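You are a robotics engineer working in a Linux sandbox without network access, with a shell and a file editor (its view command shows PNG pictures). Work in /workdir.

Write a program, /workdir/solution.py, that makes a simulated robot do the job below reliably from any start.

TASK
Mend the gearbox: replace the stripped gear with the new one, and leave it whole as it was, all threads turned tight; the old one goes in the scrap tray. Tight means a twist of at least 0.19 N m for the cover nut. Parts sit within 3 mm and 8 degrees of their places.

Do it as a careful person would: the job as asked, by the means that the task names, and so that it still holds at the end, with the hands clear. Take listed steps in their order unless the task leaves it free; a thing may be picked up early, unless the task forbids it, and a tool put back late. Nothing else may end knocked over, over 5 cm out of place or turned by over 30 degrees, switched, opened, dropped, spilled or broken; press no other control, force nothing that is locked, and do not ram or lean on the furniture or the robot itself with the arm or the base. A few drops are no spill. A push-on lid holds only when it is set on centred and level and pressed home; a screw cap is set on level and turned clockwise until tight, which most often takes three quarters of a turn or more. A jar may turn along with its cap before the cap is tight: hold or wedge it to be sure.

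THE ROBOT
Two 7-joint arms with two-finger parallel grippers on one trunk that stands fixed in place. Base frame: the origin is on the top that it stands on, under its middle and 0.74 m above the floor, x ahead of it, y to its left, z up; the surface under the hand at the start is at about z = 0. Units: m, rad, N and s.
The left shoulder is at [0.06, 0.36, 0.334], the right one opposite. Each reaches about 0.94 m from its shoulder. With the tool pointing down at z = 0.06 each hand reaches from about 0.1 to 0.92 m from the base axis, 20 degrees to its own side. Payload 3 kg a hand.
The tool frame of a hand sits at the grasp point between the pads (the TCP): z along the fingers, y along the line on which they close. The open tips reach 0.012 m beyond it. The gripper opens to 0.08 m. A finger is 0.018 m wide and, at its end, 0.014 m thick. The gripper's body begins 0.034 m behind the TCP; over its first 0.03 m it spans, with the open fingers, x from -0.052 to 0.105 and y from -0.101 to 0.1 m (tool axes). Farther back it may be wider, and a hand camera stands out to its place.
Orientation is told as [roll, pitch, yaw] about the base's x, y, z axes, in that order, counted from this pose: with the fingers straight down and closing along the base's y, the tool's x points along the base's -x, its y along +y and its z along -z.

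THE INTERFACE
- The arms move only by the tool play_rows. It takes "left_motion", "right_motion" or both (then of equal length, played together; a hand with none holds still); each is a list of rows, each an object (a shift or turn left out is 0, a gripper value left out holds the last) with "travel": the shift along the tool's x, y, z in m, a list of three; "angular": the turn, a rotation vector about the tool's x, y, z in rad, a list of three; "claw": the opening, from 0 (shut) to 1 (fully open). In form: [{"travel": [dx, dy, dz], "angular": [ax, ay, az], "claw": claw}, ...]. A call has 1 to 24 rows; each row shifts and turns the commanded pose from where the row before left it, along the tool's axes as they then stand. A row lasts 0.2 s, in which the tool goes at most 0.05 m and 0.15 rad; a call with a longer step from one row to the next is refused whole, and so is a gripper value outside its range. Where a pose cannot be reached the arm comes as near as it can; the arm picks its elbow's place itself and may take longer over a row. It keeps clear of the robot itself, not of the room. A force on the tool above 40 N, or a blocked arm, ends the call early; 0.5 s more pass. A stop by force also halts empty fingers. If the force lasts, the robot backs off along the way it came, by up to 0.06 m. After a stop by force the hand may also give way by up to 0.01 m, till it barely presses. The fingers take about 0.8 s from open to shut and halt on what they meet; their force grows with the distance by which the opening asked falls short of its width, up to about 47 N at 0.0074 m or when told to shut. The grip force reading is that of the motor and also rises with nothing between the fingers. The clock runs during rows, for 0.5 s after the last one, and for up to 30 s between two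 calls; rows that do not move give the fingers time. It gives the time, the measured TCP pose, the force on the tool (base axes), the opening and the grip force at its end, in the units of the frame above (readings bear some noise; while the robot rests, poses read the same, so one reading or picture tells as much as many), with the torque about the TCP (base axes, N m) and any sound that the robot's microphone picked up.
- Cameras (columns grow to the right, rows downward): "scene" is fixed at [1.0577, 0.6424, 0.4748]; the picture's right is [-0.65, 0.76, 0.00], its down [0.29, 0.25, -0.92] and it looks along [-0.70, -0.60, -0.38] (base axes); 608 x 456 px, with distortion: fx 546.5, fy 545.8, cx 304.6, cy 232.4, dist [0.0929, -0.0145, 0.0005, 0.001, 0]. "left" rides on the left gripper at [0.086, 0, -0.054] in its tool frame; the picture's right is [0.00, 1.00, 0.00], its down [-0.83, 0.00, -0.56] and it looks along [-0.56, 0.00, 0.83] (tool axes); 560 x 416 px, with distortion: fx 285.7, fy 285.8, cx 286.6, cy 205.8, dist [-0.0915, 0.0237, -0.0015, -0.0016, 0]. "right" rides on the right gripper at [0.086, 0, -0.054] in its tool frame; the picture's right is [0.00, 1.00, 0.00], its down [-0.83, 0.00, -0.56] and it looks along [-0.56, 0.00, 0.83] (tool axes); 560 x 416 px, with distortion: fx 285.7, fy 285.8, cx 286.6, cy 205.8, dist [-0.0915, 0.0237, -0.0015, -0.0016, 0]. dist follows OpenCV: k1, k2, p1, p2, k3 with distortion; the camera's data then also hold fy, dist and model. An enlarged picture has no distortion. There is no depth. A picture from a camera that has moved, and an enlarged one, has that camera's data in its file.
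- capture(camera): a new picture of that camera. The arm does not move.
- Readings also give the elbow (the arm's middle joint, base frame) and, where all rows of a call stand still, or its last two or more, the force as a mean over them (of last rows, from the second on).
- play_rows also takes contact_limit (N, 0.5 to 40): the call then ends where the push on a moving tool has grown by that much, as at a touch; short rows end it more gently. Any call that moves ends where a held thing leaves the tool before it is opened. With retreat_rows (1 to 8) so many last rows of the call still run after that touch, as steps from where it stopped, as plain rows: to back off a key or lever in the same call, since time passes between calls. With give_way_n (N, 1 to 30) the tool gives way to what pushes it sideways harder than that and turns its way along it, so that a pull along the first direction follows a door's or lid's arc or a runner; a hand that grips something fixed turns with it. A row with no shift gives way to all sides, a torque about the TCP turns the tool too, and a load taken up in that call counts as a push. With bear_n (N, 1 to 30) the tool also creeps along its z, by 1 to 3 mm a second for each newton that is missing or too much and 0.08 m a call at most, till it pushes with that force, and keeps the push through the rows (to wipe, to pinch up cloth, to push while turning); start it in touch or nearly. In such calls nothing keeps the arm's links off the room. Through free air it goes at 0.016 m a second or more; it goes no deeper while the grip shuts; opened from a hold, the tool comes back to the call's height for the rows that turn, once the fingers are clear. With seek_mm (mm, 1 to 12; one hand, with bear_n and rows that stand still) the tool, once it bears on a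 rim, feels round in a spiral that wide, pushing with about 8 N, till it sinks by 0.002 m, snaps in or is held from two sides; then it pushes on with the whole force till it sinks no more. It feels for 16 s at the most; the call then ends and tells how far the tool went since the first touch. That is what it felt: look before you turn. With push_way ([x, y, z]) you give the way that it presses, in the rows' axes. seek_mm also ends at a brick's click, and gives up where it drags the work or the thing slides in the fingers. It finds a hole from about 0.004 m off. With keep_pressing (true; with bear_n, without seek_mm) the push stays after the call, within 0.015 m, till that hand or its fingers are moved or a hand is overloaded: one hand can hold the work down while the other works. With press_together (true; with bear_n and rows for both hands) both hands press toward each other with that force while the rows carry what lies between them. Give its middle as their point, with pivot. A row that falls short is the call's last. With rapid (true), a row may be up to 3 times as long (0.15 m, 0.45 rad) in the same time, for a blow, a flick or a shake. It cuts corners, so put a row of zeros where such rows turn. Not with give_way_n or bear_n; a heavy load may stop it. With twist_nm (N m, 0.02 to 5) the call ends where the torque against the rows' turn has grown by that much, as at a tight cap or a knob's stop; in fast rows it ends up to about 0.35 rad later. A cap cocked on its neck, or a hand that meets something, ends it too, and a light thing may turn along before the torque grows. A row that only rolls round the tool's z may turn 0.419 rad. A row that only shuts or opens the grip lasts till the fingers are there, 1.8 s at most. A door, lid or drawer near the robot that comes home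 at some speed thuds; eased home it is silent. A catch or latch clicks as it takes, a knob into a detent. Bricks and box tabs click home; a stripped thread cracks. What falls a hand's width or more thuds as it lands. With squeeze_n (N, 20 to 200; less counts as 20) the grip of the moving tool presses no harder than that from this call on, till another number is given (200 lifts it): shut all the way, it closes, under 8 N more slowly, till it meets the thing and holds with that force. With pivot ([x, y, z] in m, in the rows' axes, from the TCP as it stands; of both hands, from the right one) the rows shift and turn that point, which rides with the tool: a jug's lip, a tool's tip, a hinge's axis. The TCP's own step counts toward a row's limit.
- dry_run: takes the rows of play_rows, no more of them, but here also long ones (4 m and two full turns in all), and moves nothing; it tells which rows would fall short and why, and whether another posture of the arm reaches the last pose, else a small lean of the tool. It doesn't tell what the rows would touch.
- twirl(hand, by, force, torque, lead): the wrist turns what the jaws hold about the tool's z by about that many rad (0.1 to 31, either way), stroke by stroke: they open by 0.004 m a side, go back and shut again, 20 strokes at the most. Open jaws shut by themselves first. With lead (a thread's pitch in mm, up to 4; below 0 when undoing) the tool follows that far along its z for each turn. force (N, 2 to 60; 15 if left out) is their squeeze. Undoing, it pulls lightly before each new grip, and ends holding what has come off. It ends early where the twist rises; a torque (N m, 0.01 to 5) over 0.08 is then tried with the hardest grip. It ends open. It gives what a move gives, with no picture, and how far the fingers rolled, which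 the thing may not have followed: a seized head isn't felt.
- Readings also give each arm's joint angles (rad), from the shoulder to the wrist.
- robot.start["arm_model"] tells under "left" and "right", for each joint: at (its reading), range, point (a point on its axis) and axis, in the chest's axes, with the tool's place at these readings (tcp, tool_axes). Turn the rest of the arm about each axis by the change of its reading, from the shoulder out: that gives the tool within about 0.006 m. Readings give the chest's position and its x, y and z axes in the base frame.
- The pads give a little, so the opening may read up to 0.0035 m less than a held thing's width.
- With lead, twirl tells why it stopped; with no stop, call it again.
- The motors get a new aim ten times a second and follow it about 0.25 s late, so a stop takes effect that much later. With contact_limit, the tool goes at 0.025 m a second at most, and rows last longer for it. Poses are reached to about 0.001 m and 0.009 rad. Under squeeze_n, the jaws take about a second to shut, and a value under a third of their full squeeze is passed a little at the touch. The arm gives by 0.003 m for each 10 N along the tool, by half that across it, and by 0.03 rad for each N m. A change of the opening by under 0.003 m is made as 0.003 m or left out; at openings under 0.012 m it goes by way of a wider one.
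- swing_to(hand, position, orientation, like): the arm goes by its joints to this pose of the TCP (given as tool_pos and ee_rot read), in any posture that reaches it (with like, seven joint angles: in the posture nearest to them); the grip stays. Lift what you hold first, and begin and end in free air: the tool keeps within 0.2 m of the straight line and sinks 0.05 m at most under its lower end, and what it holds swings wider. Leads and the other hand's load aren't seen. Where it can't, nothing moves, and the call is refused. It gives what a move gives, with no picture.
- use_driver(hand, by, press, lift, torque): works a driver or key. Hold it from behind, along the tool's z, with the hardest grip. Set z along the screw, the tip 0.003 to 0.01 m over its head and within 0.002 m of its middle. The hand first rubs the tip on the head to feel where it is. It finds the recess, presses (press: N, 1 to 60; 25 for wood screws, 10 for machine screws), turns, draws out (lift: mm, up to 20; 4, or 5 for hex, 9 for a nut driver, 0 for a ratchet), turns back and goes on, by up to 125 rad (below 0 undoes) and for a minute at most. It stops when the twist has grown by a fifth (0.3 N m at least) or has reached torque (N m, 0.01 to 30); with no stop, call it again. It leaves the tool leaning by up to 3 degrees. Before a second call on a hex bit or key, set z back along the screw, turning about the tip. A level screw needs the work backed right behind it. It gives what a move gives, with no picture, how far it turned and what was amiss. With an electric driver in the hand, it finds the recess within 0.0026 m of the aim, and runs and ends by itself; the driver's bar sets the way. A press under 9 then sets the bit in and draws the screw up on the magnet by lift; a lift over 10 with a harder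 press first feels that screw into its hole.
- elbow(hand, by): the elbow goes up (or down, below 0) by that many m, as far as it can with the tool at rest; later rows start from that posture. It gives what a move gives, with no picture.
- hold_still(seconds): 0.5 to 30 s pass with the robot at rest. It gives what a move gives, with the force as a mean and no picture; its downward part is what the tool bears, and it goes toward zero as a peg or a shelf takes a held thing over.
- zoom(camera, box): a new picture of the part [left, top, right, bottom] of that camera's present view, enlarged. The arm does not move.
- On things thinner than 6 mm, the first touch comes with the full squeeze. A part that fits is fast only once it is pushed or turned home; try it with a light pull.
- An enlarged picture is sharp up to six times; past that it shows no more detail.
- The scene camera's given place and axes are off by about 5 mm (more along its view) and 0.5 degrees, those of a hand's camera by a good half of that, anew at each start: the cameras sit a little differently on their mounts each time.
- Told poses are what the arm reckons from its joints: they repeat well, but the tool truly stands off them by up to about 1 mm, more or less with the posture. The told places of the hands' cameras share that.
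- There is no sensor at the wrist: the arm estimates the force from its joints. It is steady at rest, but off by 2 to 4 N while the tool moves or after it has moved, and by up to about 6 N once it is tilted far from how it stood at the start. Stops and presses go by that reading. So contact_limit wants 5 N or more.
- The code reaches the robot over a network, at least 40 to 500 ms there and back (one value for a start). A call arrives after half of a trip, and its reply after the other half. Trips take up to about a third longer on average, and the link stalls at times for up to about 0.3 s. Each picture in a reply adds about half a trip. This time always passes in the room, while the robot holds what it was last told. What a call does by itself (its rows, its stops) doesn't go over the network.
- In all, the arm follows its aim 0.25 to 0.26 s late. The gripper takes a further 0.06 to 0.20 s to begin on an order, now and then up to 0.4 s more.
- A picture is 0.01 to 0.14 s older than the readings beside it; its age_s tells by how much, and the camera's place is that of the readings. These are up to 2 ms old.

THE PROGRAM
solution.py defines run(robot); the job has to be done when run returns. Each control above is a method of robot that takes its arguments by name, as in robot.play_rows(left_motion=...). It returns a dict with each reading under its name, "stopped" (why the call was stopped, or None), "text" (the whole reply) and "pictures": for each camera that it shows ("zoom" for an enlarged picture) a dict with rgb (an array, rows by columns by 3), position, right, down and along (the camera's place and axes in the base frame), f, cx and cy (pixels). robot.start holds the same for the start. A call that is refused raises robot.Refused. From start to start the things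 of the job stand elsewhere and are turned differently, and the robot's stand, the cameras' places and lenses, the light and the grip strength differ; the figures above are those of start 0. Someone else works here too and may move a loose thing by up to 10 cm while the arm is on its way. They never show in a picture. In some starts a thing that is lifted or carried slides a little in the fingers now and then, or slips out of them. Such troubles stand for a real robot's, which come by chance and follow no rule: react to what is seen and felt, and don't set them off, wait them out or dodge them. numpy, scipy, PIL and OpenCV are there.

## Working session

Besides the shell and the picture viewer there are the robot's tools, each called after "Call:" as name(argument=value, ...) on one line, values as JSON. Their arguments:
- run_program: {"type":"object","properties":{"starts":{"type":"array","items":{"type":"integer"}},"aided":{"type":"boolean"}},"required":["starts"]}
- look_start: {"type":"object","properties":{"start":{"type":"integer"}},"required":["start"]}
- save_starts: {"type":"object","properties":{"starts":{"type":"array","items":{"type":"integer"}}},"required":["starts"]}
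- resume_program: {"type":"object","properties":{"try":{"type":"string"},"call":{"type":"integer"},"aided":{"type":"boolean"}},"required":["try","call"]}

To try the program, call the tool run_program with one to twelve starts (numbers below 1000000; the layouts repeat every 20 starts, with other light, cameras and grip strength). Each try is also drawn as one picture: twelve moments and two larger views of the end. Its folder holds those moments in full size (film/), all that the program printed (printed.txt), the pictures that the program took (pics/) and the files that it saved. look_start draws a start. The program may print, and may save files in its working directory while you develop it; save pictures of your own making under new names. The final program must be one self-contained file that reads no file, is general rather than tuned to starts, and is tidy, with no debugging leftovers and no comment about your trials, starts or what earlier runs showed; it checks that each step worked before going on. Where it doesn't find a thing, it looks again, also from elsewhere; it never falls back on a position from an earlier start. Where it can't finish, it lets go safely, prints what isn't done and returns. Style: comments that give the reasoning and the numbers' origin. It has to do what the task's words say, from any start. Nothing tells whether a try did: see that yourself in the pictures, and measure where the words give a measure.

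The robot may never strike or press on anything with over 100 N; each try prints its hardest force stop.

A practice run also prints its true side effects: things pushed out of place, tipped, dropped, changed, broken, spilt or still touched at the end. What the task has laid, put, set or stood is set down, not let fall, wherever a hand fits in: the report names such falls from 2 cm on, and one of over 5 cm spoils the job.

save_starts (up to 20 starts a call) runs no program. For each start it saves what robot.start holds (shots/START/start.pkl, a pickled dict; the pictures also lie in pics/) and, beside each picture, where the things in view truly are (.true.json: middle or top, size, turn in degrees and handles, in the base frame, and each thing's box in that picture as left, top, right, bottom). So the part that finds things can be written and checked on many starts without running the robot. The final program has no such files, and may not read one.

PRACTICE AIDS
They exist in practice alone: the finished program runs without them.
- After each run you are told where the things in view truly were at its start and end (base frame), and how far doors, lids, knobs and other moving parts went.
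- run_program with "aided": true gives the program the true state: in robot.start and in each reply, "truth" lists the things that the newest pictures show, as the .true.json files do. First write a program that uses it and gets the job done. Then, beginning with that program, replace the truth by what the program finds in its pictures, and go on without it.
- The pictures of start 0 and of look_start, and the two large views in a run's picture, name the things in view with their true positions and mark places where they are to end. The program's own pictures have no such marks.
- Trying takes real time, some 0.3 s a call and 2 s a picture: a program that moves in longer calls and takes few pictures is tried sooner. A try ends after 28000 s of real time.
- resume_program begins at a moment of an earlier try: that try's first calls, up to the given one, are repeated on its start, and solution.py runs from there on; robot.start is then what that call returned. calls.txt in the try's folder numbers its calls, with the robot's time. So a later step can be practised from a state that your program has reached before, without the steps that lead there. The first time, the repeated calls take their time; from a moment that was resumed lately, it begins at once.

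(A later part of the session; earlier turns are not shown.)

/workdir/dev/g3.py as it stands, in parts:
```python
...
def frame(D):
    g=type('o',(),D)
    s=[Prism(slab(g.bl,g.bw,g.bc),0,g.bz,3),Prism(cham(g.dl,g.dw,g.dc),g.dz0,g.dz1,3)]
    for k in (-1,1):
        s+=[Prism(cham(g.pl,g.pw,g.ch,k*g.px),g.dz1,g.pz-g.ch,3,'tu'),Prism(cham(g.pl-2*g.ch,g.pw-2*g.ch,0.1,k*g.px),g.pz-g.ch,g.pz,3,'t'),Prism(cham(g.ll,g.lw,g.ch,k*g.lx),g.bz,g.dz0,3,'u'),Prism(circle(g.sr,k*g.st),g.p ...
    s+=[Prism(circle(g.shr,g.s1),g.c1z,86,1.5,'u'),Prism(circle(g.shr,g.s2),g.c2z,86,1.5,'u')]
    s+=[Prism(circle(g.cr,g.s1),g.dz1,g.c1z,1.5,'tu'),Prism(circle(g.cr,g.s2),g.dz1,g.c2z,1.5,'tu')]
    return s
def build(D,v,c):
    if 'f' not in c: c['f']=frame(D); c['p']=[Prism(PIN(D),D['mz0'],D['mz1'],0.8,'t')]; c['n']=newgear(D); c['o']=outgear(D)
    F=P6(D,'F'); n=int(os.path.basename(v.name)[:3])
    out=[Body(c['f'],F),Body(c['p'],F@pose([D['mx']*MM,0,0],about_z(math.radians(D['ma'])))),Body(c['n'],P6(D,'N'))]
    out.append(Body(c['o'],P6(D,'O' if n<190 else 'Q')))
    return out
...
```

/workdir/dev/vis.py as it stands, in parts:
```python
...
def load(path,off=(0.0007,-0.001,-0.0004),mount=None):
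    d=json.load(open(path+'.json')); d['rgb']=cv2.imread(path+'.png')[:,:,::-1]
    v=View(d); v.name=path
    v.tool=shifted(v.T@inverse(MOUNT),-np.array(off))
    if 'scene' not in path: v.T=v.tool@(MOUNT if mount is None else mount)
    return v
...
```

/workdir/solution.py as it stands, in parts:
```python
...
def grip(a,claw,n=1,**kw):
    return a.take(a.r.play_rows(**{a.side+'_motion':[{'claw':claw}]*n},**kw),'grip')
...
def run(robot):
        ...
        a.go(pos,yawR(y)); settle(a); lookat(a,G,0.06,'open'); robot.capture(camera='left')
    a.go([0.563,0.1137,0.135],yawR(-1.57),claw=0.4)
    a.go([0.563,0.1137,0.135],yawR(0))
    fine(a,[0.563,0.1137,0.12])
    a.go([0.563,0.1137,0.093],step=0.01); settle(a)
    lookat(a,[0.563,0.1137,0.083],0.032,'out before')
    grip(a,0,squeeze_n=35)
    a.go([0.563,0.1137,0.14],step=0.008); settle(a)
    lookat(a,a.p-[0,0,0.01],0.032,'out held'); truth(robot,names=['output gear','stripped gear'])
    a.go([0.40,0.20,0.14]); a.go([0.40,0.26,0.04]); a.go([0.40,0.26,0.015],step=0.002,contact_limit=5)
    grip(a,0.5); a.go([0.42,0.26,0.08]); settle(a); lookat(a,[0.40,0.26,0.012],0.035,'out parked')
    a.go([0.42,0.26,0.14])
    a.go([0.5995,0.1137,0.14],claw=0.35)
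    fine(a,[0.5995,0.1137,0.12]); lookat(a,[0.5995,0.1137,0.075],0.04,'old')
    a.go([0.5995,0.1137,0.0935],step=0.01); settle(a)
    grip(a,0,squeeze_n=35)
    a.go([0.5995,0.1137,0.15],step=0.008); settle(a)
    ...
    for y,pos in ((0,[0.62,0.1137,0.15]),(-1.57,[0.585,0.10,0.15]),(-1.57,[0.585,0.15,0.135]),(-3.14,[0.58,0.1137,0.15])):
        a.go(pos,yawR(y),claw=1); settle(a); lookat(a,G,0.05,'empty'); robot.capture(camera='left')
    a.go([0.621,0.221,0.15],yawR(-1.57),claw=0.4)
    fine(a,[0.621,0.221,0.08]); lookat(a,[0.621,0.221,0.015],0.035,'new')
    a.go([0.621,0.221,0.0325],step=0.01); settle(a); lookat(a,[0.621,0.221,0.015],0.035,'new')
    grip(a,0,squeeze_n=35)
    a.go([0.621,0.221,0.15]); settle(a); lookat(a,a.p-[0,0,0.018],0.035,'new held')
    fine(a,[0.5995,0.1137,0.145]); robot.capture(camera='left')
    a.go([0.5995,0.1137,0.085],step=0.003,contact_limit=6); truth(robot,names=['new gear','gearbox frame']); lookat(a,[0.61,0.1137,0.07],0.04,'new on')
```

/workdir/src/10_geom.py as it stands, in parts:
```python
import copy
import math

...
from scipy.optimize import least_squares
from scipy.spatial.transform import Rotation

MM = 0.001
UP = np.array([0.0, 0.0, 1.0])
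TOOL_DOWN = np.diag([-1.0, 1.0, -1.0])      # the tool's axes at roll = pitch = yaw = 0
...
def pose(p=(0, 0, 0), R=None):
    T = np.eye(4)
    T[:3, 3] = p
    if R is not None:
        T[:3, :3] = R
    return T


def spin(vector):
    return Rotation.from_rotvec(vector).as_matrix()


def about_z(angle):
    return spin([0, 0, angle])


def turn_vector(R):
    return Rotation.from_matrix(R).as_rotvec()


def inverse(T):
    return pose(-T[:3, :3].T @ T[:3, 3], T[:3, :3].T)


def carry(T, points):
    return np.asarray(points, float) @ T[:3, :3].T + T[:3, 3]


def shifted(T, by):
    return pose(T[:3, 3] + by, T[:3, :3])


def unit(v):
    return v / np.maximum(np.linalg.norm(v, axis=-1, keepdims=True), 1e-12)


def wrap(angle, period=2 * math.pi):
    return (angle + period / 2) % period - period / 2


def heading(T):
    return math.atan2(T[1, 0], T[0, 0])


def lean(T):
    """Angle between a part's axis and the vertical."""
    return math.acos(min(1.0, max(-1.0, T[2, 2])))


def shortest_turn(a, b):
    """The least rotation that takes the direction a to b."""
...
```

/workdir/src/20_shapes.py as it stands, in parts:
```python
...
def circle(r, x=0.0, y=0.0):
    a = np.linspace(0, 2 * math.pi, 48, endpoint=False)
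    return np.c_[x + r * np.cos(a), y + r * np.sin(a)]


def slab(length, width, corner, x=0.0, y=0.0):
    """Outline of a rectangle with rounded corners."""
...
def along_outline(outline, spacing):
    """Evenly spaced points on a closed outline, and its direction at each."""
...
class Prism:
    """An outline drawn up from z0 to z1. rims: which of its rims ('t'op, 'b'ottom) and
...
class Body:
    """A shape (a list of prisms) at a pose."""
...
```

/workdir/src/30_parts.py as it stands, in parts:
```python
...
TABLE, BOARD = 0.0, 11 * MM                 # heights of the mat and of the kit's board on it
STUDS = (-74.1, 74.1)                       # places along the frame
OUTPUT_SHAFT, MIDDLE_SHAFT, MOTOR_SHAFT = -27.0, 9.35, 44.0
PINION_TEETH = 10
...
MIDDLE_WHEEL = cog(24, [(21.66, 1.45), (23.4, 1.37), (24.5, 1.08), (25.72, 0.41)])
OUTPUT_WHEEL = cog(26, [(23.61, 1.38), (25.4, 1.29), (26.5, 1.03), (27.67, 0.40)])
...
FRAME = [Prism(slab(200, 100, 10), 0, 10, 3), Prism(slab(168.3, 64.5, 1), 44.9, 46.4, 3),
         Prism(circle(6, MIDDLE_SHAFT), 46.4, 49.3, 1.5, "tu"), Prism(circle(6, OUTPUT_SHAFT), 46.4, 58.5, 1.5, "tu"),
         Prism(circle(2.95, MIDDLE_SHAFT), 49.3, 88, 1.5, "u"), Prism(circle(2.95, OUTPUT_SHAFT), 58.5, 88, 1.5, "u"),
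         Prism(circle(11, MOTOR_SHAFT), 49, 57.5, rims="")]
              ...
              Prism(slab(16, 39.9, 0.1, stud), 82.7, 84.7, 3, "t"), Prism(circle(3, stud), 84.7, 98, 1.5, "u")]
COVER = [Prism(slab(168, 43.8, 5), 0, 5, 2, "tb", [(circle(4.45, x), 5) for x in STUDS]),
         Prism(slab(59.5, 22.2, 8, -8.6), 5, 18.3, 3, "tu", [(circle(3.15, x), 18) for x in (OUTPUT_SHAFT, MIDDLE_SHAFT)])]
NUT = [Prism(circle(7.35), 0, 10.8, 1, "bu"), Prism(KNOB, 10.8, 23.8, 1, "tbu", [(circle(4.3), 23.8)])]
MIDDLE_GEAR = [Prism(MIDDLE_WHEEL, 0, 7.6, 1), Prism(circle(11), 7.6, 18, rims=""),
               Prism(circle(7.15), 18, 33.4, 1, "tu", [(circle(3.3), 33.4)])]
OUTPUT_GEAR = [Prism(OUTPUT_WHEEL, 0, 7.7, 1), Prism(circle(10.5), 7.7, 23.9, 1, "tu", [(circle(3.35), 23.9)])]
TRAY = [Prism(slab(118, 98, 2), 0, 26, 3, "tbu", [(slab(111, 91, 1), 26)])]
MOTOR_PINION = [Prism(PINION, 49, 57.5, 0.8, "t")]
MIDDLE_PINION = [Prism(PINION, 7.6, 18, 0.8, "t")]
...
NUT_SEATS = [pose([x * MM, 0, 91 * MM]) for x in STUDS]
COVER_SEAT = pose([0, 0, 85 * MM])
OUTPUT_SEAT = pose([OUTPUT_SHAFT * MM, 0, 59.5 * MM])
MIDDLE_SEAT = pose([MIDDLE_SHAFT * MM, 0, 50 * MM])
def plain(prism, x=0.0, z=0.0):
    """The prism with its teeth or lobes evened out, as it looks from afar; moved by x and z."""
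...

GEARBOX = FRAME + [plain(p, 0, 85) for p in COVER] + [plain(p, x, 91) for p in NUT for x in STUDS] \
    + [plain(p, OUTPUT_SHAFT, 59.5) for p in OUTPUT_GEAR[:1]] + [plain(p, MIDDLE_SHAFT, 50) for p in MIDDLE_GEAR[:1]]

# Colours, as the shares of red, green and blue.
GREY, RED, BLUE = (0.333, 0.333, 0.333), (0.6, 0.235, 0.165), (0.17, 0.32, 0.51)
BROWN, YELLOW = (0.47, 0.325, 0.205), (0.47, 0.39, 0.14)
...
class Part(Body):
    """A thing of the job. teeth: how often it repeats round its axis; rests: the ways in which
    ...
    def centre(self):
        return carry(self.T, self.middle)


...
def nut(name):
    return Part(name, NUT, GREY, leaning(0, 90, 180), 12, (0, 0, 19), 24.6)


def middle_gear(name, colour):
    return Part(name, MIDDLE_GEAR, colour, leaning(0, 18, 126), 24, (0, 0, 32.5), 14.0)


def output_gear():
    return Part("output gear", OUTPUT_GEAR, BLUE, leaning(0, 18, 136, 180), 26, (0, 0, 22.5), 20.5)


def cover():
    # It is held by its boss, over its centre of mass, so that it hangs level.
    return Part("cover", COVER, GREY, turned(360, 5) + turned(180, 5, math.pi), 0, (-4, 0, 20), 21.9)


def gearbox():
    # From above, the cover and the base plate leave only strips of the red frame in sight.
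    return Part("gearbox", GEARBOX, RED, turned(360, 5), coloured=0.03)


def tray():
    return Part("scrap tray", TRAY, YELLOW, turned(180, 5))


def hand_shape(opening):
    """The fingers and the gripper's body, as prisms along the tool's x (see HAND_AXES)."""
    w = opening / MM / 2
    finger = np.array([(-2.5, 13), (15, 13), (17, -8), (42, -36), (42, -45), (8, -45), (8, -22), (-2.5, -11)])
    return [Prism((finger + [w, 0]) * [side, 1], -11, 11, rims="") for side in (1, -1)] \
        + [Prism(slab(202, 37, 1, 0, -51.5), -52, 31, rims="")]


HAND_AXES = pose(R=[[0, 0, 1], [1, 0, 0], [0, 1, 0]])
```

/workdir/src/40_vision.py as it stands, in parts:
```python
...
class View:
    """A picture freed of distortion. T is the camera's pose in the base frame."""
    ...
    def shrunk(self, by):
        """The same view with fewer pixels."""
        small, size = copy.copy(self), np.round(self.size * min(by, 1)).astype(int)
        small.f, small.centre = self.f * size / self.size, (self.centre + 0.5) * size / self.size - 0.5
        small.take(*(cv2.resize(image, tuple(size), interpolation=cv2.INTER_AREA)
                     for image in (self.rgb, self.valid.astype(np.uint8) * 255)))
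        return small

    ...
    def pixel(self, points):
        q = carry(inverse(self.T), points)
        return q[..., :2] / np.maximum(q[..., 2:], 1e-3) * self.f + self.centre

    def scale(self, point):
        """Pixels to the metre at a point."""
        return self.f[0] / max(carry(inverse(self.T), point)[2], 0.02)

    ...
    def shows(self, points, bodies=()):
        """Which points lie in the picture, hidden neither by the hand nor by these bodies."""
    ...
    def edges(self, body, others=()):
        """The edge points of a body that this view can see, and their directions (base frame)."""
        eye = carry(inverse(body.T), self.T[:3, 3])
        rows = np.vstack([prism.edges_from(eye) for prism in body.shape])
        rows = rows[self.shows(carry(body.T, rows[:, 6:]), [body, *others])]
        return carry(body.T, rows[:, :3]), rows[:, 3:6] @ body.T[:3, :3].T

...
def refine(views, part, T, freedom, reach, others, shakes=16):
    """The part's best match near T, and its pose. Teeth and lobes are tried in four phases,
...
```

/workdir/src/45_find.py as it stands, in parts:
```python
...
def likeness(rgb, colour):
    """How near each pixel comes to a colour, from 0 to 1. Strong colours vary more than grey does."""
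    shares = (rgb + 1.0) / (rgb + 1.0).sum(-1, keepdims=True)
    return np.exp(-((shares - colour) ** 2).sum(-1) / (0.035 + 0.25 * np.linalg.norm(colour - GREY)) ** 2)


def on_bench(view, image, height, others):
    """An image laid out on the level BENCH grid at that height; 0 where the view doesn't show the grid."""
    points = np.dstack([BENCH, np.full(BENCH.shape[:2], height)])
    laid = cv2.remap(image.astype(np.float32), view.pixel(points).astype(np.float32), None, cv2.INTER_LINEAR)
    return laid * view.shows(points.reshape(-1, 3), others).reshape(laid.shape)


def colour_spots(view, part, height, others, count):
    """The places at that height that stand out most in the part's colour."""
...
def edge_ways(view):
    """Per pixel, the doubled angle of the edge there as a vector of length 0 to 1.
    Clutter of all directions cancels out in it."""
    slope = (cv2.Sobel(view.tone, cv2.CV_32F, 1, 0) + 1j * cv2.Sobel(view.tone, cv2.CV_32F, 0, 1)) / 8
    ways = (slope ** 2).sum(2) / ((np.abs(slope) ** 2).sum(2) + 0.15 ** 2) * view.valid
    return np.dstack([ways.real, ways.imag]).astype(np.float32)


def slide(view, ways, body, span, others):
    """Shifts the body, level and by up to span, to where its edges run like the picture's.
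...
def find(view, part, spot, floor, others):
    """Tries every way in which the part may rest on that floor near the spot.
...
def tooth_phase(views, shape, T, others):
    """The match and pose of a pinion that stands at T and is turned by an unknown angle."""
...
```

```bash
cd /workdir && cat > src/50_arm.py <<'E'
# --------------------------------------------------------------------------------------
# The arms
# --------------------------------------------------------------------------------------

class Trouble(Exception):
    """The job can't go on."""


class Slipped(Exception):
    """The part has left the fingers."""


# From the arm's model: the left shoulder, and the last joint's range (-3.65 to 2.08) less 0.2.
SHOULDER = np.array([0.06, 0.36, 0.334])
WRIST_LOW, WRIST_HIGH = -3.45, 1.88
CARRY = 0.165           # TCP height at which the longest held part clears the studs by 2 cm
SQUEEZE = 40            # N; holds every part, and all of them are rigid
TOUCH = 6               # N; just over what the force reading drifts by in a move
SLOW, CREEP = 0.02, 2 * MM      # steps of a row; at CREEP the late stop adds only some 8 N to a touch


def facing(T):
    """The bearing of a tool pose from the left shoulder."""
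    return math.atan2(T[1, 3] - SHOULDER[1], T[0, 3] - SHOULDER[0])


def tool_down(p, yaw):
    return pose(p, about_z(yaw) @ TOOL_DOWN)


def with_wrist(p, angle):
    """The tool straight down at p, with the last joint at that angle."""
    return tool_down(p, facing(pose(p)) + angle)


def wrist_angle(T):
    """What the last joint reads with the tool at T, pointing more or less down."""
    middle = (WRIST_LOW + WRIST_HIGH) / 2
    yaw = heading(pose(R=shortest_turn(T[:3, 2], -UP) @ T[:3, :3] @ TOOL_DOWN))
    return middle + wrap(yaw - facing(T) - middle)


def in_reach(T):
    """The wrist lies 0.207 m behind the TCP and 0.088 m off the tool's axis; the elbow's
    range lets it be 0.20 to 0.72 m from the shoulder."""
    out = T[:3, 3] - 0.207 * T[:3, 2] - SHOULDER
    return 0.22 < np.linalg.norm(out - 0.088 * unit(out - out @ T[:3, 2] * T[:3, 2])) < 0.705


def eased(T):
    """T, leant towards or away from the shoulder by as little as brings it into reach."""
    across = about_z(facing(T))[:, 1]
    for degrees in sorted(range(-36, 37, 2), key=abs):
        leant = pose(T[:3, 3], spin(across * math.radians(degrees)) @ T[:3, :3])
        if in_reach(leant):
            return leant
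    raise Trouble("a place is out of the arm's reach")


def clearance(T, opening, points):
    """The least distance from the hand at T to these points. The hand is taken as boxes in mm:
    fingertip, knuckle, body and what lies behind it, alike on both sides of y."""
    w = opening / MM / 2
    low = np.array([(-10, w - 2, -10), (-12, w, -34), (-52, -101, -64), (-70, -105, -250)]) * MM
    high = np.array([(10, w + 17, 12), (12, w + 42, -10), (105, 101, -34), (115, 105, -64)]) * MM
    q = carry(inverse(T), points)
    q[:, 1] = np.abs(q[:, 1])
    gaps = np.linalg.norm(np.maximum(np.maximum(low[:, None] - q, q - high[:, None]), 0), axis=2)
    corners = np.array([(x, y, h[2]) for l, h in zip(low, high) for x in (l[0], h[0]) for y in (-h[1], h[1])])
    heights = carry(T, corners)[:, 2]
    # The fingertips may come down close to the board, where a part is low.
    return min(gaps.min(), heights[4:].min() - BOARD, heights[:4].min() - TABLE + 6 * MM)


class Arm:
    """One arm with its gripper and camera. at is the measured pose of the TCP, aim the commanded one."""

    def __init__(self, robot, side):
        self.robot, self.side = robot, side
        self.held, self.in_hand = None, None        # the part in the fingers, and its pose in the tool frame
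        self.mount, self.cast = MOUNT, np.ones(3)
        self.lens = robot.start["pictures"][side]
        self.read(robot.start)
        self.aim = self.at

    def read(self, reply):
        readings = {name: reply[f"{self.side}_{name}"] for name in
                    ("tool_pos", "ee_rot", "wrist_torque", "gripper_width", "joint angles")}
        self.at = pose(readings["tool_pos"], Rotation.from_euler("xyz", readings["ee_rot"]).as_matrix() @ TOOL_DOWN)
        self.twist = readings["wrist_torque"][2]
        self.opening, self.wrist = readings["gripper_width"], readings["joint angles"][6]
        if self.held:
            self.held.T = self.at @ self.in_hand

    def play(self, rows, **options):
        """Plays the rows. Returns whether they were stopped."""
        stopped = False
        while rows and not stopped:
            reply = self.robot.play_rows(**{f"{self.side}_motion": rows[:24]}, **options)
            self.read(reply)
            rows, stopped = rows[24:], bool(reply["stopped"])
        if stopped:
            # The next rows count from where the tool got to. Fingers that have lost a part shut meanwhile.
            self.read(self.robot.play_rows(**{f"{self.side}_motion": [{}] * 3}))
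            self.aim = self.at
        if self.held and self.opening < 5 * MM:
            self.held = None
            raise Slipped
        return stopped

    def rows_to(self, goal, step):
        """Rows from the aim to the goal, which becomes the aim. The wrist turns the way that its range allows."""
        start, self.aim = self.aim, goal
        swing = turn_vector(shortest_turn(start[:3, 2], goal[:3, 2]))
        roll = heading(inverse(pose(R=spin(swing) @ start[:3, :3])) @ goal)
        expected = wrist_angle(start) + facing(start) - wrist_angle(goal) - facing(goal)
        roll = expected + wrap(roll - expected)
        shift = goal[:3, 3] - start[:3, 3]
        count = max(1, math.ceil(np.linalg.norm(shift) / step), math.ceil(math.hypot(*swing, roll) / 0.14))
        way = [pose(start[:3, 3] + s * shift, spin(s * swing) @ start[:3, :3] @ about_z(s * roll))
               for s in np.linspace(0, 1, count + 1)]
        steps = [inverse(a) @ b for a, b in zip(way, way[1:])]
        return [{"travel": s[:3, 3].tolist(), "angular": turn_vector(s[:3, :3]).tolist()} for s in steps]

    def go(self, *goals, step=0.035, opening=None):
        """Moves through free air by way of the goals, and checks that the tool has arrived."""
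        for _ in range(3):
            # Still rows keep the corners square, and let the arm settle before its pose is read.
            rows = [row for goal in goals for row in self.rows_to(goal, step) + [{}]] + [{}]
            if opening is not None:
                rows[0]["claw"] = min(opening / 0.08, 1.0)
            if self.play(rows):
                raise Trouble("the arm has met something on its way")
            self.aim, off = self.at, inverse(self.at) @ goals[-1]
            if np.linalg.norm(off[:3, 3]) < 2 * MM and np.linalg.norm(turn_vector(off[:3, :3])) < 0.03:
                return
            goals = goals[-1:]
        raise Trouble("the arm can't get to a place")

    def travel(self, goal, opening=None):
        """Goes up, across above everything on the bench, and down to the goal."""
        if np.linalg.norm((goal - self.aim)[:2, 3]) < 0.015 and abs(wrist_angle(goal) - wrist_angle(self.aim)) < 0.3:
            return self.go(goal, opening=opening)
        over = [eased(shifted(T, UP * (CARRY - T[2, 3]))) for T in (self.aim, goal) if T[2, 3] < CARRY - 3 * MM]
        self.go(*over, goal, opening=opening)

    def feel(self, goal, step=CREEP, limit=TOUCH):
        """Moves towards the goal till the tool touches something. Returns whether it did."""
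        return self.play(self.rows_to(goal, step) + [{}], contact_limit=limit)

    def roll(self, angle, sink, rate, **options):
        """Turns the tool about its own axis at rate (rad a row) while it advances by sink."""
        count = math.ceil(abs(angle) / rate)
        self.aim = self.aim @ pose([0, 0, sink], about_z(angle))
        return self.play([{"travel": [0, 0, sink / count], "angular": [0, 0, angle / count]}] * count, **options)

    def shut(self, squeeze=SQUEEZE):
        self.play([{"claw": 0.0}], squeeze_n=squeeze)

    def open(self, opening):
        self.held = None
        self.play([{"claw": min(opening / 0.08, 1.0)}])

    def hold(self, part):
        self.held, self.in_hand = part, inverse(self.at) @ part.T

    def steady_twist(self):
        """The torque about the vertical, as a mean over two seconds."""
        self.read(self.robot.hold_still(seconds=2))
        return self.twist

    def look(self, points=None):
        """A view from the hand's camera, enlarged round these points if there are any."""
        size, box = np.array(self.lens["rgb"].shape[1::-1]), None
        if points is not None:
            q = carry(inverse(self.at @ self.mount), points)
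            ray = (q[:, :2] / np.maximum(q[:, 2:], 0.02)).clip(-1.2, 1.2)
            ray *= 1 + self.lens["dist"][0] * (ray ** 2).sum(1, keepdims=True)
            px = (ray * self.lens["f"] + [self.lens["cx"], self.lens["cy"]]).clip(0, size)
            share = max(1.15 * (np.ptp(px, axis=0) / size).max(), 1 / 6)     # past six times there is no more detail
            corner = ((px.min(0) + px.max(0) - share * size) / 2).clip(0, size * (1 - share))
            box = np.r_[corner, corner + share * size].astype(int).tolist() if share < 0.9 else None
        reply = self.robot.zoom(camera=self.side, box=box) if box else self.robot.capture(camera=self.side)
        self.read(reply)
        view = View(reply["pictures"]["zoom" if box else self.side])
        # The picture's axes give the tool's turn more finely than the readings do.
        view.tool = pose(self.at[:3, 3], view.tool[:3, :3])
        view.T, view.cast = view.tool @ self.mount, self.cast
        view.masks = [Body(hand_shape(self.opening), view.tool @ HAND_AXES)]
        return view


E
cat > src/60_job.py <<'E'
# --------------------------------------------------------------------------------------
# The job
# --------------------------------------------------------------------------------------

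SEEN = 0.52             # a match above this is the part itself (see match)
HOVER = 0.045           # this far over a grip, the part is in the middle of the hand's picture
PITCH = 1 * MM          # of the studs' thread; a nut runs six turns on it
STROKE = math.radians(300)      # the last joint's range allows this much at a time
TIGHT = 0.32            # N m: well over the 0.19 asked, and under the 0.55 at which the pads slip
# The left hand keeps to its side of this line, behind which the leaflet stands.
FENCE = np.array([(x, -0.14, z) for x in np.arange(0.1, 1.0, 0.01) for z in np.arange(0, 0.3, 0.02)])
# Hand poses (x, y, yaw) from which the bench is seen from all sides.
LOOKOUTS = [(0.47, 0.12, 0.0), (0.5, 0.12, -math.pi), (0.62, 0.2, -1.6), (0.65, 0.04, 1.2), (0.76, 0.15, -math.pi)]


def meshing(seat, teeth, pinion):
    """The seat's pose, turned so that a wheel on it has a gap where the pinion has a tooth."""
    line = math.atan2(*(pinion - seat)[1::-1, 3])
    phase = (heading(pinion) - line - math.pi) * PINION_TEETH
    return pose(seat[:3, 3], about_z(line + (math.pi - phase) / teeth))


def around(point, radius):
    return point + radius * np.vstack([np.eye(3), -np.eye(3)])


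class Job:
    def __init__(self, robot):
        self.robot, self.arm = robot, Arm(robot, "left")
        self.frame, self.tray, self.cover, self.output = frame(), tray(), cover(), output_gear()
        self.old, self.new = middle_gear("stripped gear", BROWN), middle_gear("new gear", GREY)
        self.nuts = [nut("first nut"), nut("second nut")]
        self.seats = {self.cover: COVER_SEAT, self.output: OUTPUT_SEAT, self.old: MIDDLE_SEAT,
                      self.new: MIDDLE_SEAT, **dict(zip(self.nuts, NUT_SEATS))}
        self.fitted = set(self.seats) - {self.new}      # the parts that are in the gearbox
        self.pinions = {}                               # for a gear: the pinion that it must mesh with, in the frame
        self.side_view = None
        self.bare = None                                # per BENCH cell: how far the board is bare round it

    def others(self, part):
        return [p for p in (self.frame, self.tray, *self.seats) if p is not part and p.T is not None]

    # ---- Looking ---------------------------------------------------------------------

    def look_out(self, near=None):
        """Wide views: first from above a given place, then from all round."""
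        if near is not None:
            back = 0.04 * about_z(facing(pose(near)))[:, 0]
            self.arm.travel(eased(with_wrist([near[0] - back[0], max(near[1] - back[1], -0.02), 0.26], 0)), 0.08)
            yield self.arm.look()
        for x, y, yaw in LOOKOUTS:
            self.arm.travel(eased(tool_down([x, y, 0.3], yaw)), 0.08)
            yield self.arm.look()

    def search(self, part, views, floors=(BOARD / 2,)):
        """Finds a part in the first of the wide views that shows it."""
        others = self.others(part)
        for wide in views:
            for floor in floors:
                for spot in colour_spots(wide, part, floor + part.middle[2], others, 3):
                    close = self.arm.look(around(spot, 1.6 * part.radius))
                    score, T = find(close, part, spot, floor, others)
                    if score > SEEN + 0.05:
                        part.T = T
                        return
        raise Trouble(f"the {part.name} is nowhere to be seen")

    def see(self, part, freedom=FREE, view=None):
        """Measures a part near where it is thought to be. Returns whether it is there."""
        view = view or self.arm.look(carry(part.T, part.corners + 4 * MM * np.sign(part.corners - part.middle)))
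        score, T = refine([view], part, part.T, freedom, 2.5 * MM, self.others(part))
        if score > SEEN:
            part.T = T
        return score > SEEN

    def see_held(self):
        """Measures how the part sits in the fingers now. Returns whether that could be seen."""
        part = self.arm.held
        view = self.arm.look(around(part.centre(), part.radius + 5 * MM))
        # If it has slid, it has most likely slid down.
        for slid in (0, 4, 8):
            score, T = refine([view], part, shifted(part.T, -slid * MM * UP), FREE, 2 * MM, [])
            if score > SEEN:
                part.T = T
                self.arm.hold(part)
                return True
        return False

    def see_frame(self):
        """Measures the frame, which stands loose and creeps under small pushes."""
        view = self.arm.look(carry(self.frame.T, self.frame.corners))
        others = self.others(self.frame)
        score, T = refine([view], self.frame, self.frame.T, FLAT, 2.5 * MM, others)
        if score < SEEN:
            return None
        # One view is vague along its line of sight; the one from the side makes up for that while it holds.
        if self.side_view and np.linalg.norm((T - self.frame.T)[:3, 3]) < 0.7 * MM:
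            body = Body(FRAME, T)
            fit([view, self.side_view], body, FLAT, 1 * MM, others)
            T = body.T
        self.place_frame(T)
        return view

    def place_frame(self, T):
        for part in self.fitted:
            part.T = T @ (self.seats[part] if part.T is None else inverse(self.frame.T) @ part.T)
        self.frame.T = T

    def find_gearbox(self, views):
        """Finds the frame with all that is in it. Returns the view that showed it."""
        box = gearbox([(part, self.seats[part]) for part in self.fitted])
        for view in views:
            for spot in colour_spots(view, box, BOARD + box.middle[2], [], 2):
                score, T = find(view, box, spot, BOARD, [])
                if score > SEEN:
                    # Its two ends are much alike, so the other way round gets a fair try too.
                    turned_round = refine([view], box, T @ pose(R=about_z(math.pi)), FREE, 2 * MM, [])
                    T = max((score, T), turned_round, key=lambda found: found[0])[1]
                    self.place_frame(pose([*T[:2, 3], BOARD], about_z(heading(T))))
                    self.side_view = None
                    return view
        raise Trouble("the gearbox is nowhere to be seen")

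    def survey(self):
        """Finds the things, and the camera's true place on the hand."""
        right = Arm(self.robot, "right")
        right.go(shifted(right.aim, UP * (0.45 - right.aim[2, 3])), tool_down([0.45, -0.3, 0.45], 0), step=0.045)
        wide = self.find_gearbox(self.look_out())
        self.calibrate()
        self.search(self.new, self.look_out())
        self.search(self.tray, self.look_out(), [BOARD])
        self.map_board()

    def calibrate(self):
        """Turns the camera round the gearbox with the last joint alone: whatever then seems
        to move is the mount's error. It also learns grey from the cover."""
        box = gearbox([(part, self.seats[part]) for part in self.fitted])
        for _ in range(2):
            box.T, views, poses = self.frame.T, [], []
            for angle in np.linspace(WRIST_HIGH - 0.3, WRIST_LOW + 0.3, 4):
                self.arm.travel(with_wrist([*box.T[:2, 3], 0.2], angle), 0.08)
                views.append(self.arm.look(carry(box.T, box.corners)))
                sketch = Body(box.sketch, box.T)
                coarse = views[-1].shrunk(1 / (1.5 * MM * views[-1].scale(box.centre())))
                slide(coarse, edge_ways(coarse), sketch, 14 * MM, [])
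                fit([coarse], sketch, FREE, 5 * MM)
                poses.append(refine(views[-1:], box, sketch.T, FREE, 2.5 * MM, [], shakes=6)[1])
            self.arm.mount = calibrate(views, poses, box)
            score, T = max((refine(views, box, box.T @ pose(R=about_z(a)), FLAT, 1 * MM, [], shakes=0)
                            for a in (0, math.pi)), key=lambda found: found[0])
            self.place_frame(T)
            if score > SEEN:
                plate = carry(T, [(x * MM, y * MM, 90 * MM) for x in (-55, -45, 30, 40, 50) for y in (-12, 0, 12)])
                grey = np.median([v.rgb[int(row), int(column)] for v in views
                                  for column, row in v.pixel(plate[v.shows(plate)])], axis=0)
                self.arm.cast = grey / grey.mean()
                return
            self.arm.mount = MOUNT
            self.find_gearbox(self.look_out())
        raise Trouble("the pictures of the gearbox don't agree")

    def map_board(self):
        """Notes where the board is bare: coloured as round the gearbox, and without edges."""
        ring = carry(self.frame.T, np.c_[along_outline(slab(230, 130, 20) * MM, 5 * MM)[0]] @ np.eye(3)[:2])
        bare = np.zeros(BENCH.shape[:2], bool)
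        for view in itertools.islice(self.look_out(), 2):
            others, colours = self.others(None), view.colours()
            column, row = view.pixel(ring[view.shows(ring, others)]).astype(int).T
            board = np.median(colours[row, column], axis=0)
            smooth = np.linalg.norm(edge_ways(view), axis=2) < 0.4
            bare |= on_bench(view, (likeness(colours, board / board.sum()) > 0.5) & smooth, BOARD, others) > 0.9
        self.bare = cv2.distanceTransform(bare.astype(np.uint8), cv2.DIST_L2, 5) * CELL

    def inspect(self):
        """Looks into the gearbox from the side, and measures the frame."""
        for _ in range(3):
            sides = [tool_down([*self.frame.T[:2, 3], CARRY], heading(self.frame.T) + a) for a in (-1.57, 1.57)]
            self.arm.travel(min(sides, key=lambda T: abs(wrist_angle(T) + 0.8)), 0.06)
            self.side_view = None
            self.side_view = self.see_frame()
            if self.side_view:
                return
            self.find_gearbox(self.look_out(self.frame.centre()))
        raise Trouble("the frame can't be measured")

    # ---- Choosing poses --------------------------------------------------------------

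    def room(self, T, opening, part):
        """The hand's clearance at T from everything but the part."""
        return clearance(T, opening, np.vstack([FENCE] + [carry(p.T, p.corners) for p in self.others(part)]))

    def handiest(self, tools, opening, part):
        """Of these tool poses, one in reach and with room that leans and turns the hand least; or None."""
        best = (math.inf, None)
        for T in tools:
            wrist, tilt = wrist_angle(T), math.pi - lean(T)
            cost = 0.1 * abs(wrist - wrist_angle(self.arm.aim)) + 3 * tilt
            if cost < best[0] and WRIST_LOW <= wrist <= WRIST_HIGH and in_reach(T) and in_reach(shifted(T, HOVER * UP)):
                room = self.room(T, opening, part)
                cost += max(0, 1 - room / (15 * MM)) * 3
                if room > 3 * MM and cost < best[0]:
                    best = cost, T
        return best[1]

    def grasp_for(self, part):
        """The tool pose at which to take a part that stands more or less upright."""
        if part in self.nuts and part in self.fitted:
            return with_wrist(carry(part.T, part.grip), WRIST_LOW + 0.03)
        # Small measured leans are the measurement's own error.
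        T = part.T if lean(part.T) > 0.06 else pose(part.T[:3, 3], about_z(heading(part.T)))
        yaws = np.linspace(0, 2 * math.pi, 24 if part.teeth else 2, endpoint=False)
        # A hand that leans about the line of its pads dips a fingertip's corner, 9 mm from that line.
        tools = [T @ pose(part.grip + 9 * MM * abs(math.sin(dip)) * UP, about_z(yaw) @ TOOL_DOWN @ spin([0, dip, 0]))
                 for dip in np.radians([0, -10, 10, -20, 20, -30, 30]) for yaw in yaws]
        grasp = self.handiest(tools, part.width + 16 * MM, part)
        if grasp is None:
            raise Trouble(f"there is no room for the hand at the {part.name}")
        return grasp

    def parking(self):
        """The tool pose that stands the held part on bare board, near the gearbox but out of the way."""
        part, spots = self.arm.held, BENCH[::3, ::3][self.bare[::3, ::3] > 0.03]
        upright = shortest_turn(part.T[:3, 2], UP) @ part.T[:3, :3]
        taken = np.vstack([carry(p.T, p.corners)[:, :2] for p in self.others(part)])
        for spot in sorted(spots, key=lambda s: np.linalg.norm(s - self.frame.T[:2, 3])):
            tools = []
            for turn in np.radians(np.arange(0, 360, 30)):
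                T = pose([*spot, BOARD], about_z(turn) @ upright)
                outline = carry(T, part.corners[::3])[:, :2]
                cells = np.round((outline - BENCH[0, 0]) / CELL).astype(int).clip(0, np.array(self.bare.shape) - 1)
                if self.bare[cells[:, 0], cells[:, 1]].min() > 0.015 and cdist(outline, taken).min() > 0.04:
                    tools.append(T @ inverse(self.arm.in_hand))
            tool = self.handiest([T for T in tools if self.room(T, 0.04, part) > 0.016], 0.04, part)
            if tool is not None:
                return tool
        raise Trouble(f"there is no free place for the {part.name}")

    # ---- Taking and putting down -----------------------------------------------------

    def approach(self, part):
        """Brings the open hand over the part, wherever that is by now. Returns the grasp."""
        for _ in range(6):
            hover = shifted(self.grasp_for(part), HOVER * UP)
            self.arm.travel(hover, part.width + 16 * MM)
            if self.see(part, LEVEL if part in self.fitted else FREE):
                grasp = self.grasp_for(part)
                if np.linalg.norm((grasp - hover)[:2, 3]) < 0.01 and np.abs((grasp - hover)[:3, :3]).max() < 0.3:
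                    return grasp
            elif part in self.fitted:
                self.find_gearbox(self.look_out(self.frame.centre()))
            else:
                self.search(part, self.look_out(part.centre()))
        raise Trouble(f"the {part.name} can't be measured")

    def take(self, part):
        """Grips the part and lifts it clear."""
        for _ in range(4):
            grasp = self.approach(part)
            self.arm.go(shifted(grasp, 0.025 * UP))
            self.arm.feel(grasp, 4 * MM, 2 * TOUCH)
            if self.arm.at[2, 3] - grasp[2, 3] < 3 * MM:
                self.arm.shut()
                if abs(self.arm.opening - part.width) < 3.5 * MM:
                    break
                self.arm.open(part.width + 16 * MM)
            self.arm.go(shifted(self.arm.aim, HOVER * UP), step=SLOW)
        else:
            raise Trouble(f"the {part.name} can't be gripped")
        if part in self.nuts and part in self.fitted:
            self.unscrew(part)
        self.arm.hold(part)
        # A part in the gearbox comes straight up till its foot is over the studs' tips.
        rise = BOARD + 107 * MM - part.T[2, 3] if part in self.fitted else 0.02
        self.fitted.discard(part)
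        clear = shifted(self.arm.aim, rise * UP)
        for _ in range(3):
            if not self.arm.feel(clear, 4 * MM, 2 * TOUCH):
                return
            self.arm.feel(shifted(self.arm.aim, -3 * MM * UP))
        raise Trouble(f"the {part.name} is stuck")

    def unscrew(self, part):
        """Turns the gripped nut off its stud, and ends holding it."""
        for stroke in range(14):
            self.arm.roll(-STROKE, -PITCH * STROKE / (2 * math.pi), 0.4)
            # Eight strokes are more than the thread's six turns. A nut that is free follows a light pull.
            if stroke >= 7:
                low = self.arm.aim
                self.arm.feel(shifted(low, 3 * MM * UP), 1 * MM)
                if self.arm.at[2, 3] - low[2, 3] > 2.3 * MM:
                    part.T = self.arm.at @ pose(R=TOOL_DOWN) @ pose(-part.grip)
                    return
                self.arm.play(self.arm.rows_to(low, CREEP))
            self.arm.open(part.width + 9 * MM)
            self.arm.roll(STROKE, 0, 0.4)
            self.arm.shut()
        raise Trouble(f"the {part.name} doesn't come off")

    def set_down(self, tool):
        """Lowers the held part till it touches what lies under it at that tool pose, and lets go."""
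        part = self.arm.held
        self.arm.go(shifted(tool, 7 * MM * UP), step=SLOW)
        # The mat is 11 mm below the board, should the part have missed that.
        if not self.arm.feel(shifted(tool, -16 * MM * UP)):
            raise Trouble(f"the {part.name} finds nothing to stand on")
        self.let_go()

    def let_go(self):
        part = self.arm.held
        self.arm.open(self.arm.opening + 16 * MM)
        self.arm.go(eased(shifted(self.arm.aim, HOVER * UP)), step=SLOW)
        return part

    def park(self):
        """Stands the held part on the board."""
        part, tool = self.arm.held, self.parking()
        self.arm.travel(shifted(tool, HOVER * UP))
        self.see_held()
        self.set_down(shifted(tool, UP * (BOARD - carry(tool @ self.arm.in_hand, part.corners)[:, 2].min())))
        if not self.see(part):
            self.search(part, self.look_out(part.centre()))
        return True

    def scrap(self):
        """Stands the held part in the tray."""
        part = self.arm.held
        for _ in range(4):
            spot = self.tray.T[:3, 3] + 0.01 * about_z(facing(self.tray.T))[:, 0]       # a little easier to reach
            self.arm.travel(eased(with_wrist([*spot[:2], 0.12], 0)))
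            was = self.tray.T
            if not self.see(self.tray, FLAT):
                self.search(self.tray, self.look_out(self.tray.centre()), [BOARD])
            elif np.linalg.norm((self.tray.T - was)[:2, 3]) < 0.005:
                break
        self.see_held()
        floor = BOARD + 4 * MM
        tool = eased(with_wrist([*spot[:2], floor + part.grip[2]], 0))
        self.set_down(shifted(tool, UP * (floor - carry(tool @ self.arm.in_hand, part.corners)[:, 2].min())))
        return self.in_tray(part)

    def in_tray(self, part):
        if not self.see(part):
            self.search(part, self.look_out(part.centre()))
        return (np.abs(carry(inverse(self.tray.T), part.centre())) < [0.05, 0.04, 0.035]).all()

    # ---- Putting together ------------------------------------------------------------

    def seat_tool(self, part):
        """The tool pose that puts the held part on its seat."""
        seat = self.frame.T @ self.seats[part]
        if part in self.nuts:
            return with_wrist(carry(seat, part.grip), WRIST_HIGH - 0.03)
        if part in self.pinions:
            seat = meshing(seat, part.teeth, self.frame.T @ self.pinions[part])
        turns = np.linspace(0, 2 * math.pi, part.teeth or 1, endpoint=False)
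        return self.handiest([seat @ pose(R=about_z(a)) @ inverse(self.arm.in_hand) for a in turns],
                             part.width + 16 * MM, part)

    def sits_true(self, part):
        """Whether the held part hangs as it was gripped, near enough to be fitted."""
        in_hand = self.arm.in_hand
        off = carry(in_hand, part.grip)
        return lean(in_hand) > math.pi - 0.07 and abs(off[2]) < 5 * MM and (part not in self.nuts or math.hypot(*off[:2]) < MM)

    def over_seat(self, part):
        """Brings the held part to 6 mm over the studs' height, in line with its seat. Returns the tool
        pose on the seat, or None if the part must be gripped afresh."""
        for _ in range(3):
            tool = self.see_held() and self.sits_true(part) and self.seat_tool(part)
            if tool is None or tool is False:
                return None
            hover = shifted(tool, UP * (CARRY - tool[2, 3]))
            if np.linalg.norm((hover - self.arm.at)[:3, 3]) > 0.01 or np.abs((hover - self.arm.at)[:3, :3]).max() > 0.3:
                self.arm.travel(hover)
            elif self.see_frame():
                tool = self.seat_tool(part)
                self.arm.go(shifted(tool, UP * (107 * MM - self.seats[part][2, 3])), step=SLOW)
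                return tool
            else:
                self.find_gearbox(self.look_out(self.frame.centre()))
        return None

    def fit_in(self):
        """Lowers the held gear or cover onto its seat."""
        part = self.arm.held
        tool = self.over_seat(part)
        if tool is None:
            return not self.park()
        above = self.arm.aim
        # Should tooth land on tooth, the gear is turned by quarters of a tooth.
        for quarter in (0, 0, 1, -1, 2) if part.teeth else (0, 0):
            turned = pose(tool[:3, 3], about_z(quarter * math.pi / 2 / (part.teeth or 1)) @ tool[:3, :3])
            self.arm.go(shifted(turned, UP * (min(self.arm.aim[2, 3] + 3 * MM, above[2, 3]) - tool[2, 3])), step=SLOW)
            self.arm.feel(shifted(turned, -4 * MM * UP))
            short = self.arm.at[2, 3] - tool[2, 3]
            if short < 1.5 * MM:
                self.let_go()
                self.fitted.add(part)
                return self.is_seated(part)
        self.arm.feel(above, 4 * MM, 2 * TOUCH)
        return False

    def is_seated(self, part):
        self.inspect()
        if not self.see(part, LEVEL):
            return False
        off = inverse(self.frame.T @ self.seats[part]) @ part.T
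        return np.linalg.norm(off[:3, 3]) < 1.5 * MM and (part.teeth > 0 or abs(heading(off)) < 0.05)

    def see_pinion(self, gear, shape, T):
        """Notes how the pinion at T stands, with which the gear will have to mesh."""
        view = self.arm.look(around(carry(T, [0, 0, shape[0].z1]), 0.018))
        others = [Body([prism for prism in p.shape if prism.rims], p.T) for p in self.others(None)]
        self.pinions[gear] = inverse(self.frame.T) @ tooth_phase([view], shape, T, others)[1]

    def screw_on(self):
        """Sets the held nut on its stud and turns it tight."""
        part = self.arm.held
        tool = self.over_seat(part)
        if tool is None:
            return not self.park()
        # The nut slips 4 mm over the stud's point, and rests on the thread 6 mm above its seat.
        above = self.arm.aim
        self.arm.feel(tool, 1 * MM)
        if (part.T - self.frame.T @ self.seats[part])[2, 3] > 8 * MM:
            self.arm.go(above, step=SLOW)
            return False
        self.fitted.add(part)
        advance = PITCH * STROKE / (2 * math.pi)
        for stroke in range(12):
            # The nut can't reach its seat in the first six strokes. After them it turns slowly, since the stop comes late.
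            if stroke < 6:
                self.arm.roll(STROKE, advance + (0.5 * MM if stroke == 0 else 0), 0.4)
            elif self.arm.roll(STROKE, advance, 0.08, twist_nm=0.2) and self.tighten(part):
                self.arm.go(shifted(self.arm.aim, HOVER * UP), step=SLOW)
                part.T = self.frame.T @ self.seats[part]
                return self.is_seated(part)
            self.arm.open(part.width + 9 * MM)
            self.arm.roll(self.arm.wrist - WRIST_HIGH, 0, 0.4)
            self.arm.shut(200 if stroke >= 5 else SQUEEZE)
        raise Trouble(f"the {part.name} doesn't come tight")

    def tighten(self, part):
        """Turns the gripped nut on in small steps. Returns whether it then took the twist of TIGHT.
        The torque reading has a drifting zero, so the twist is what it drops by when the fingers open."""
        for extra in (0.1, 0.2, 0.3):
            self.arm.roll(extra, 0, 0.05)
            loaded = self.arm.steady_twist()
            self.arm.open(part.width + 9 * MM)
            twist = abs(loaded - self.arm.steady_twist())
            if twist > TIGHT:
                return True
            if self.arm.wrist < WRIST_LOW + 0.15:
                break
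            self.arm.shut(200)
        return False

    # ---- The steps -------------------------------------------------------------------

    def bring(self, part, put):
        """Takes the part and puts it away with put, which tells whether that worked."""
        for _ in range(6):
            try:
                if self.arm.held is None:
                    self.take(part)
                if put():
                    return
            except Slipped:
                print(f"The {part.name} has slipped out of the fingers.")
                self.search(part, self.look_out(part.centre()))
        raise Trouble(f"the {part.name} won't go to its place")

    def fit_new_gear(self):
        self.inspect()
        self.see_pinion(self.new, MOTOR_PINION, self.frame.T @ pose([MOTOR_SHAFT * MM, 0, 0]))
        self.bring(self.new, self.fit_in)

    def fit_output_gear(self):
        self.see_pinion(self.output, MIDDLE_PINION, self.new.T)
        self.bring(self.output, self.fit_in)

    def steps(self):
        return [("find the things", self.survey),
                *[(f"take the {n.name} off", lambda n=n: self.bring(n, self.park)) for n in self.nuts],
                ("take the cover off", lambda: self.bring(self.cover, self.park)),
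                ("take the output gear out", lambda: self.bring(self.output, self.park)),
                ("put the stripped gear in the tray", lambda: self.bring(self.old, self.scrap)),
                ("fit the new gear", self.fit_new_gear),
                ("fit the output gear", self.fit_output_gear),
                ("fit the cover", lambda: self.bring(self.cover, self.fit_in)),
                *[(f"screw the {n.name} tight", lambda n=n: self.bring(n, self.screw_on)) for n in self.nuts]]

    def withdraw(self):
        """Puts down whatever is still held, and takes the hand clear."""
        with contextlib.suppress(Trouble, Slipped, self.robot.Refused):
            if self.arm.held:
                self.park()
        with contextlib.suppress(Trouble, Slipped, self.robot.Refused):
            if not self.arm.held:
                self.arm.open(self.arm.opening + 10 * MM)
            self.arm.go(eased(shifted(self.arm.aim, UP * (0.28 - self.arm.aim[2, 3]))))


def run(robot):
    job = Job(robot)
    steps = job.steps()
    for done, (name, step) in enumerate(steps):
        try:
            step()
        except (Trouble, robot.Refused) as why:
            print(f"Stopped, because {why}. Not done: {'; '.join(name for name, _ in steps[done:])}.")
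            break
        print(f"Done: {name}.")
    job.withdraw()
E
python3 - <<'E'
p='/workdir/src/30_parts.py'; s=open(p).read()
a=s.index('GEARBOX = FRAME'); b=s.index('# Colours, as')
s=s[:a]+s[b:]
a=s.index('def gearbox'); b=s.index('def tray')
s=s[:a]+'''def frame():
    return Part("frame", FRAME, RED, [])


def gearbox(fitted):
    """The frame and the (part, seat) pairs in it, as one thing."""
    shape = FRAME + [plain(prism, seat[0, 3] / MM, seat[2, 3] / MM) for part, seat in fitted for prism in part.shape]
    # From above, the cover and the base plate leave only strips of the red frame in sight.
    return Part("gearbox", shape, RED, turned(360, 5), coloured=0.03)


'''+s[b:]
s=s.replace('[(circle(4.45, x), 5) for x in STUDS]),','[(circle(4.45, x), z) for x in STUDS for z in (0, 5)]\n               + [(circle(4.3, x), 0) for x in (OUTPUT_SHAFT, MIDDLE_SHAFT)]),')
s=s.replace('Prism(circle(7.35), 0, 10.8, 1, "bu")','Prism(circle(7.35), 0, 10.8, 1, "bu", [(circle(4), 0)])')
s=s.replace('Prism(MIDDLE_WHEEL, 0, 7.6, 1)','Prism(MIDDLE_WHEEL, 0, 7.6, 1, "tbu", [(circle(4), 0)])').replace('Prism(OUTPUT_WHEEL, 0, 7.7, 1)','Prism(OUTPUT_WHEEL, 0, 7.7, 1, "tbu", [(circle(4), 0)])')
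open(p,'w').write(s)
p='/workdir/src/10_geom.py'; s=open(p).read()
s=s.replace('import copy\nimport math','import contextlib\nimport copy\nimport itertools\nimport math').replace('from scipy.spatial.transform','from scipy.spatial.distance import cdist\nfrom scipy.spatial.transform')
open(p,'w').write(s)
E
cat > dev/hook.py <<'E'


# ======== development only: log every call and reply ========
import pickle as _pk, time as _time, sys as _sys, traceback as _tb
_run = run
def _line(name, kw, r):
    side = 'right' if 'right_motion' in kw else 'left'
    rows = kw.get(side + '_motion')
    opts = {k: v for k, v in kw.items() if not k.endswith('_motion')}
    return '%s %s %s | t %.1f p %s r %s F %s Tz %s w %s q7 %s %s' % (name, len(rows) if rows else '', opts or '', r['clock'], r[side+'_tool_pos'], r[side+'_ee_rot'], r[side+'_force'], r[side+'_wrist_torque'][2], r[side+'_gripper_width'], r[side+'_joint angles'][6],
        ' '.join(l for l in r['text'].split('\n') if not l.startswith(('clock', 'left_', 'right_', 'chest', 'truth')))[:230])
def _strip(r):
    r = dict(r); r['pictures'] = {k: {**v, 'rgb': cv2.imencode('.png', v['rgb'])[1].tobytes()} for k, v in r.get('pictures', {}).items()}; return r
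def _unstrip(r):
    r = dict(r); r['pictures'] = {k: {**v, 'rgb': cv2.imdecode(np.frombuffer(v['rgb'], np.uint8), 1)} for k, v in r['pictures'].items()}; return r
def _records(path):
    out = []
    with open(path, 'rb') as f:
        while True:
            try: out.append(_pk.load(f))
            except EOFError: return out
class _Log:
    def __init__(s, robot, past=()):
        s.r, s.n, s.past = robot, 0, list(past)
        s.Refused = robot.Refused
        s.start = _unstrip(s.past[0][2]) if s.past else robot.start
        s.f = open('log.pkl', 'wb'); s.t = open('log.txt', 'w', buffering=1)
        _pk.dump(('start', {}, _strip(s.start)), s.f)
    def __getattr__(s, name):
        def call(**kw):
            s.n += 1
            if s.n < len(s.past):
                assert s.past[s.n][0] == name, (s.n, name, s.past[s.n][0]); r = _unstrip(s.past[s.n][2])
            else: r = getattr(s.r, name)(**kw)
            _pk.dump((name, kw, _strip(r)), s.f); s.f.flush()
            s.t.write('%d [%s] %s\n' % (s.n, '>'.join(f.name for f in _tb.extract_stack()[:-1] if f.name in vars(Job))[-40:], _line(name, kw, r)))
            return r
        return call
def _watch(log, name):
    f = globals()[name]
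    def g(*a, **k):
        out = f(*a, **k); caller = _sys._getframe(1).f_code.co_name
        if caller != 'find':
            part = a[1]; T = out[1]; v = a[0][0] if isinstance(a[0], list) else a[0]
            rel = inverse(v.tool) @ T
            log.t.write('      %s<%s %s %.2f at %s head %.1f lean %.1f | in tool %s\n' % (name, caller, getattr(part, 'name', ''), out[0], np.round(T[:3, 3] / MM, 2), math.degrees(heading(T)), math.degrees(lean(T)), np.round(rel[:3, 3] / MM, 2)))
            if _SHOW: _SHOW(log.n, name, caller, a, out)
        return out
    globals()[name] = g
_SHOW = None
_PAST = None
def run(robot):
    np.set_printoptions(suppress=True)
    log = _Log(robot, _records(_PAST[0])[:_PAST[1] + 1] if _PAST else ())
    for name in ('refine', 'find', 'tooth_phase'): _watch(log, name)
    c = calibrate
    def cal(*a):
        m = c(*a); d = inverse(MOUNT) @ m; log.t.write('      mount %s %s\n' % (np.round(d[:3, 3] / MM, 2), np.round(turn_vector(d[:3, :3]), 4))); return m
    globals()['calibrate'] = cal
    t = _time.process_time()
    try: _run(log)
    finally: print('calls', log.n, 'cpu %.0f' % (_time.process_time() - t))
E
cat > dev/build.sh <<'E'
#!/bin/bash
# build.sh [dev [past_log call]]
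cd /workdir; cat src/*.py > solution.py
if [ "$1" = dev ]; then cat dev/hook.py >> solution.py; fi
if [ -n "$2" ]; then echo "_PAST = ('$2', $3)" >> solution.py; fi
python3 -m py_compile solution.py && rm -rf __pycache__ && wc -l solution.py
E
chmod +x dev/build.sh; dev/build.sh dev; python3 -m pyflakes solution.py 2>&1 | head
```

```text
1379 solution.py
python3.13: No module named pyflakes
```

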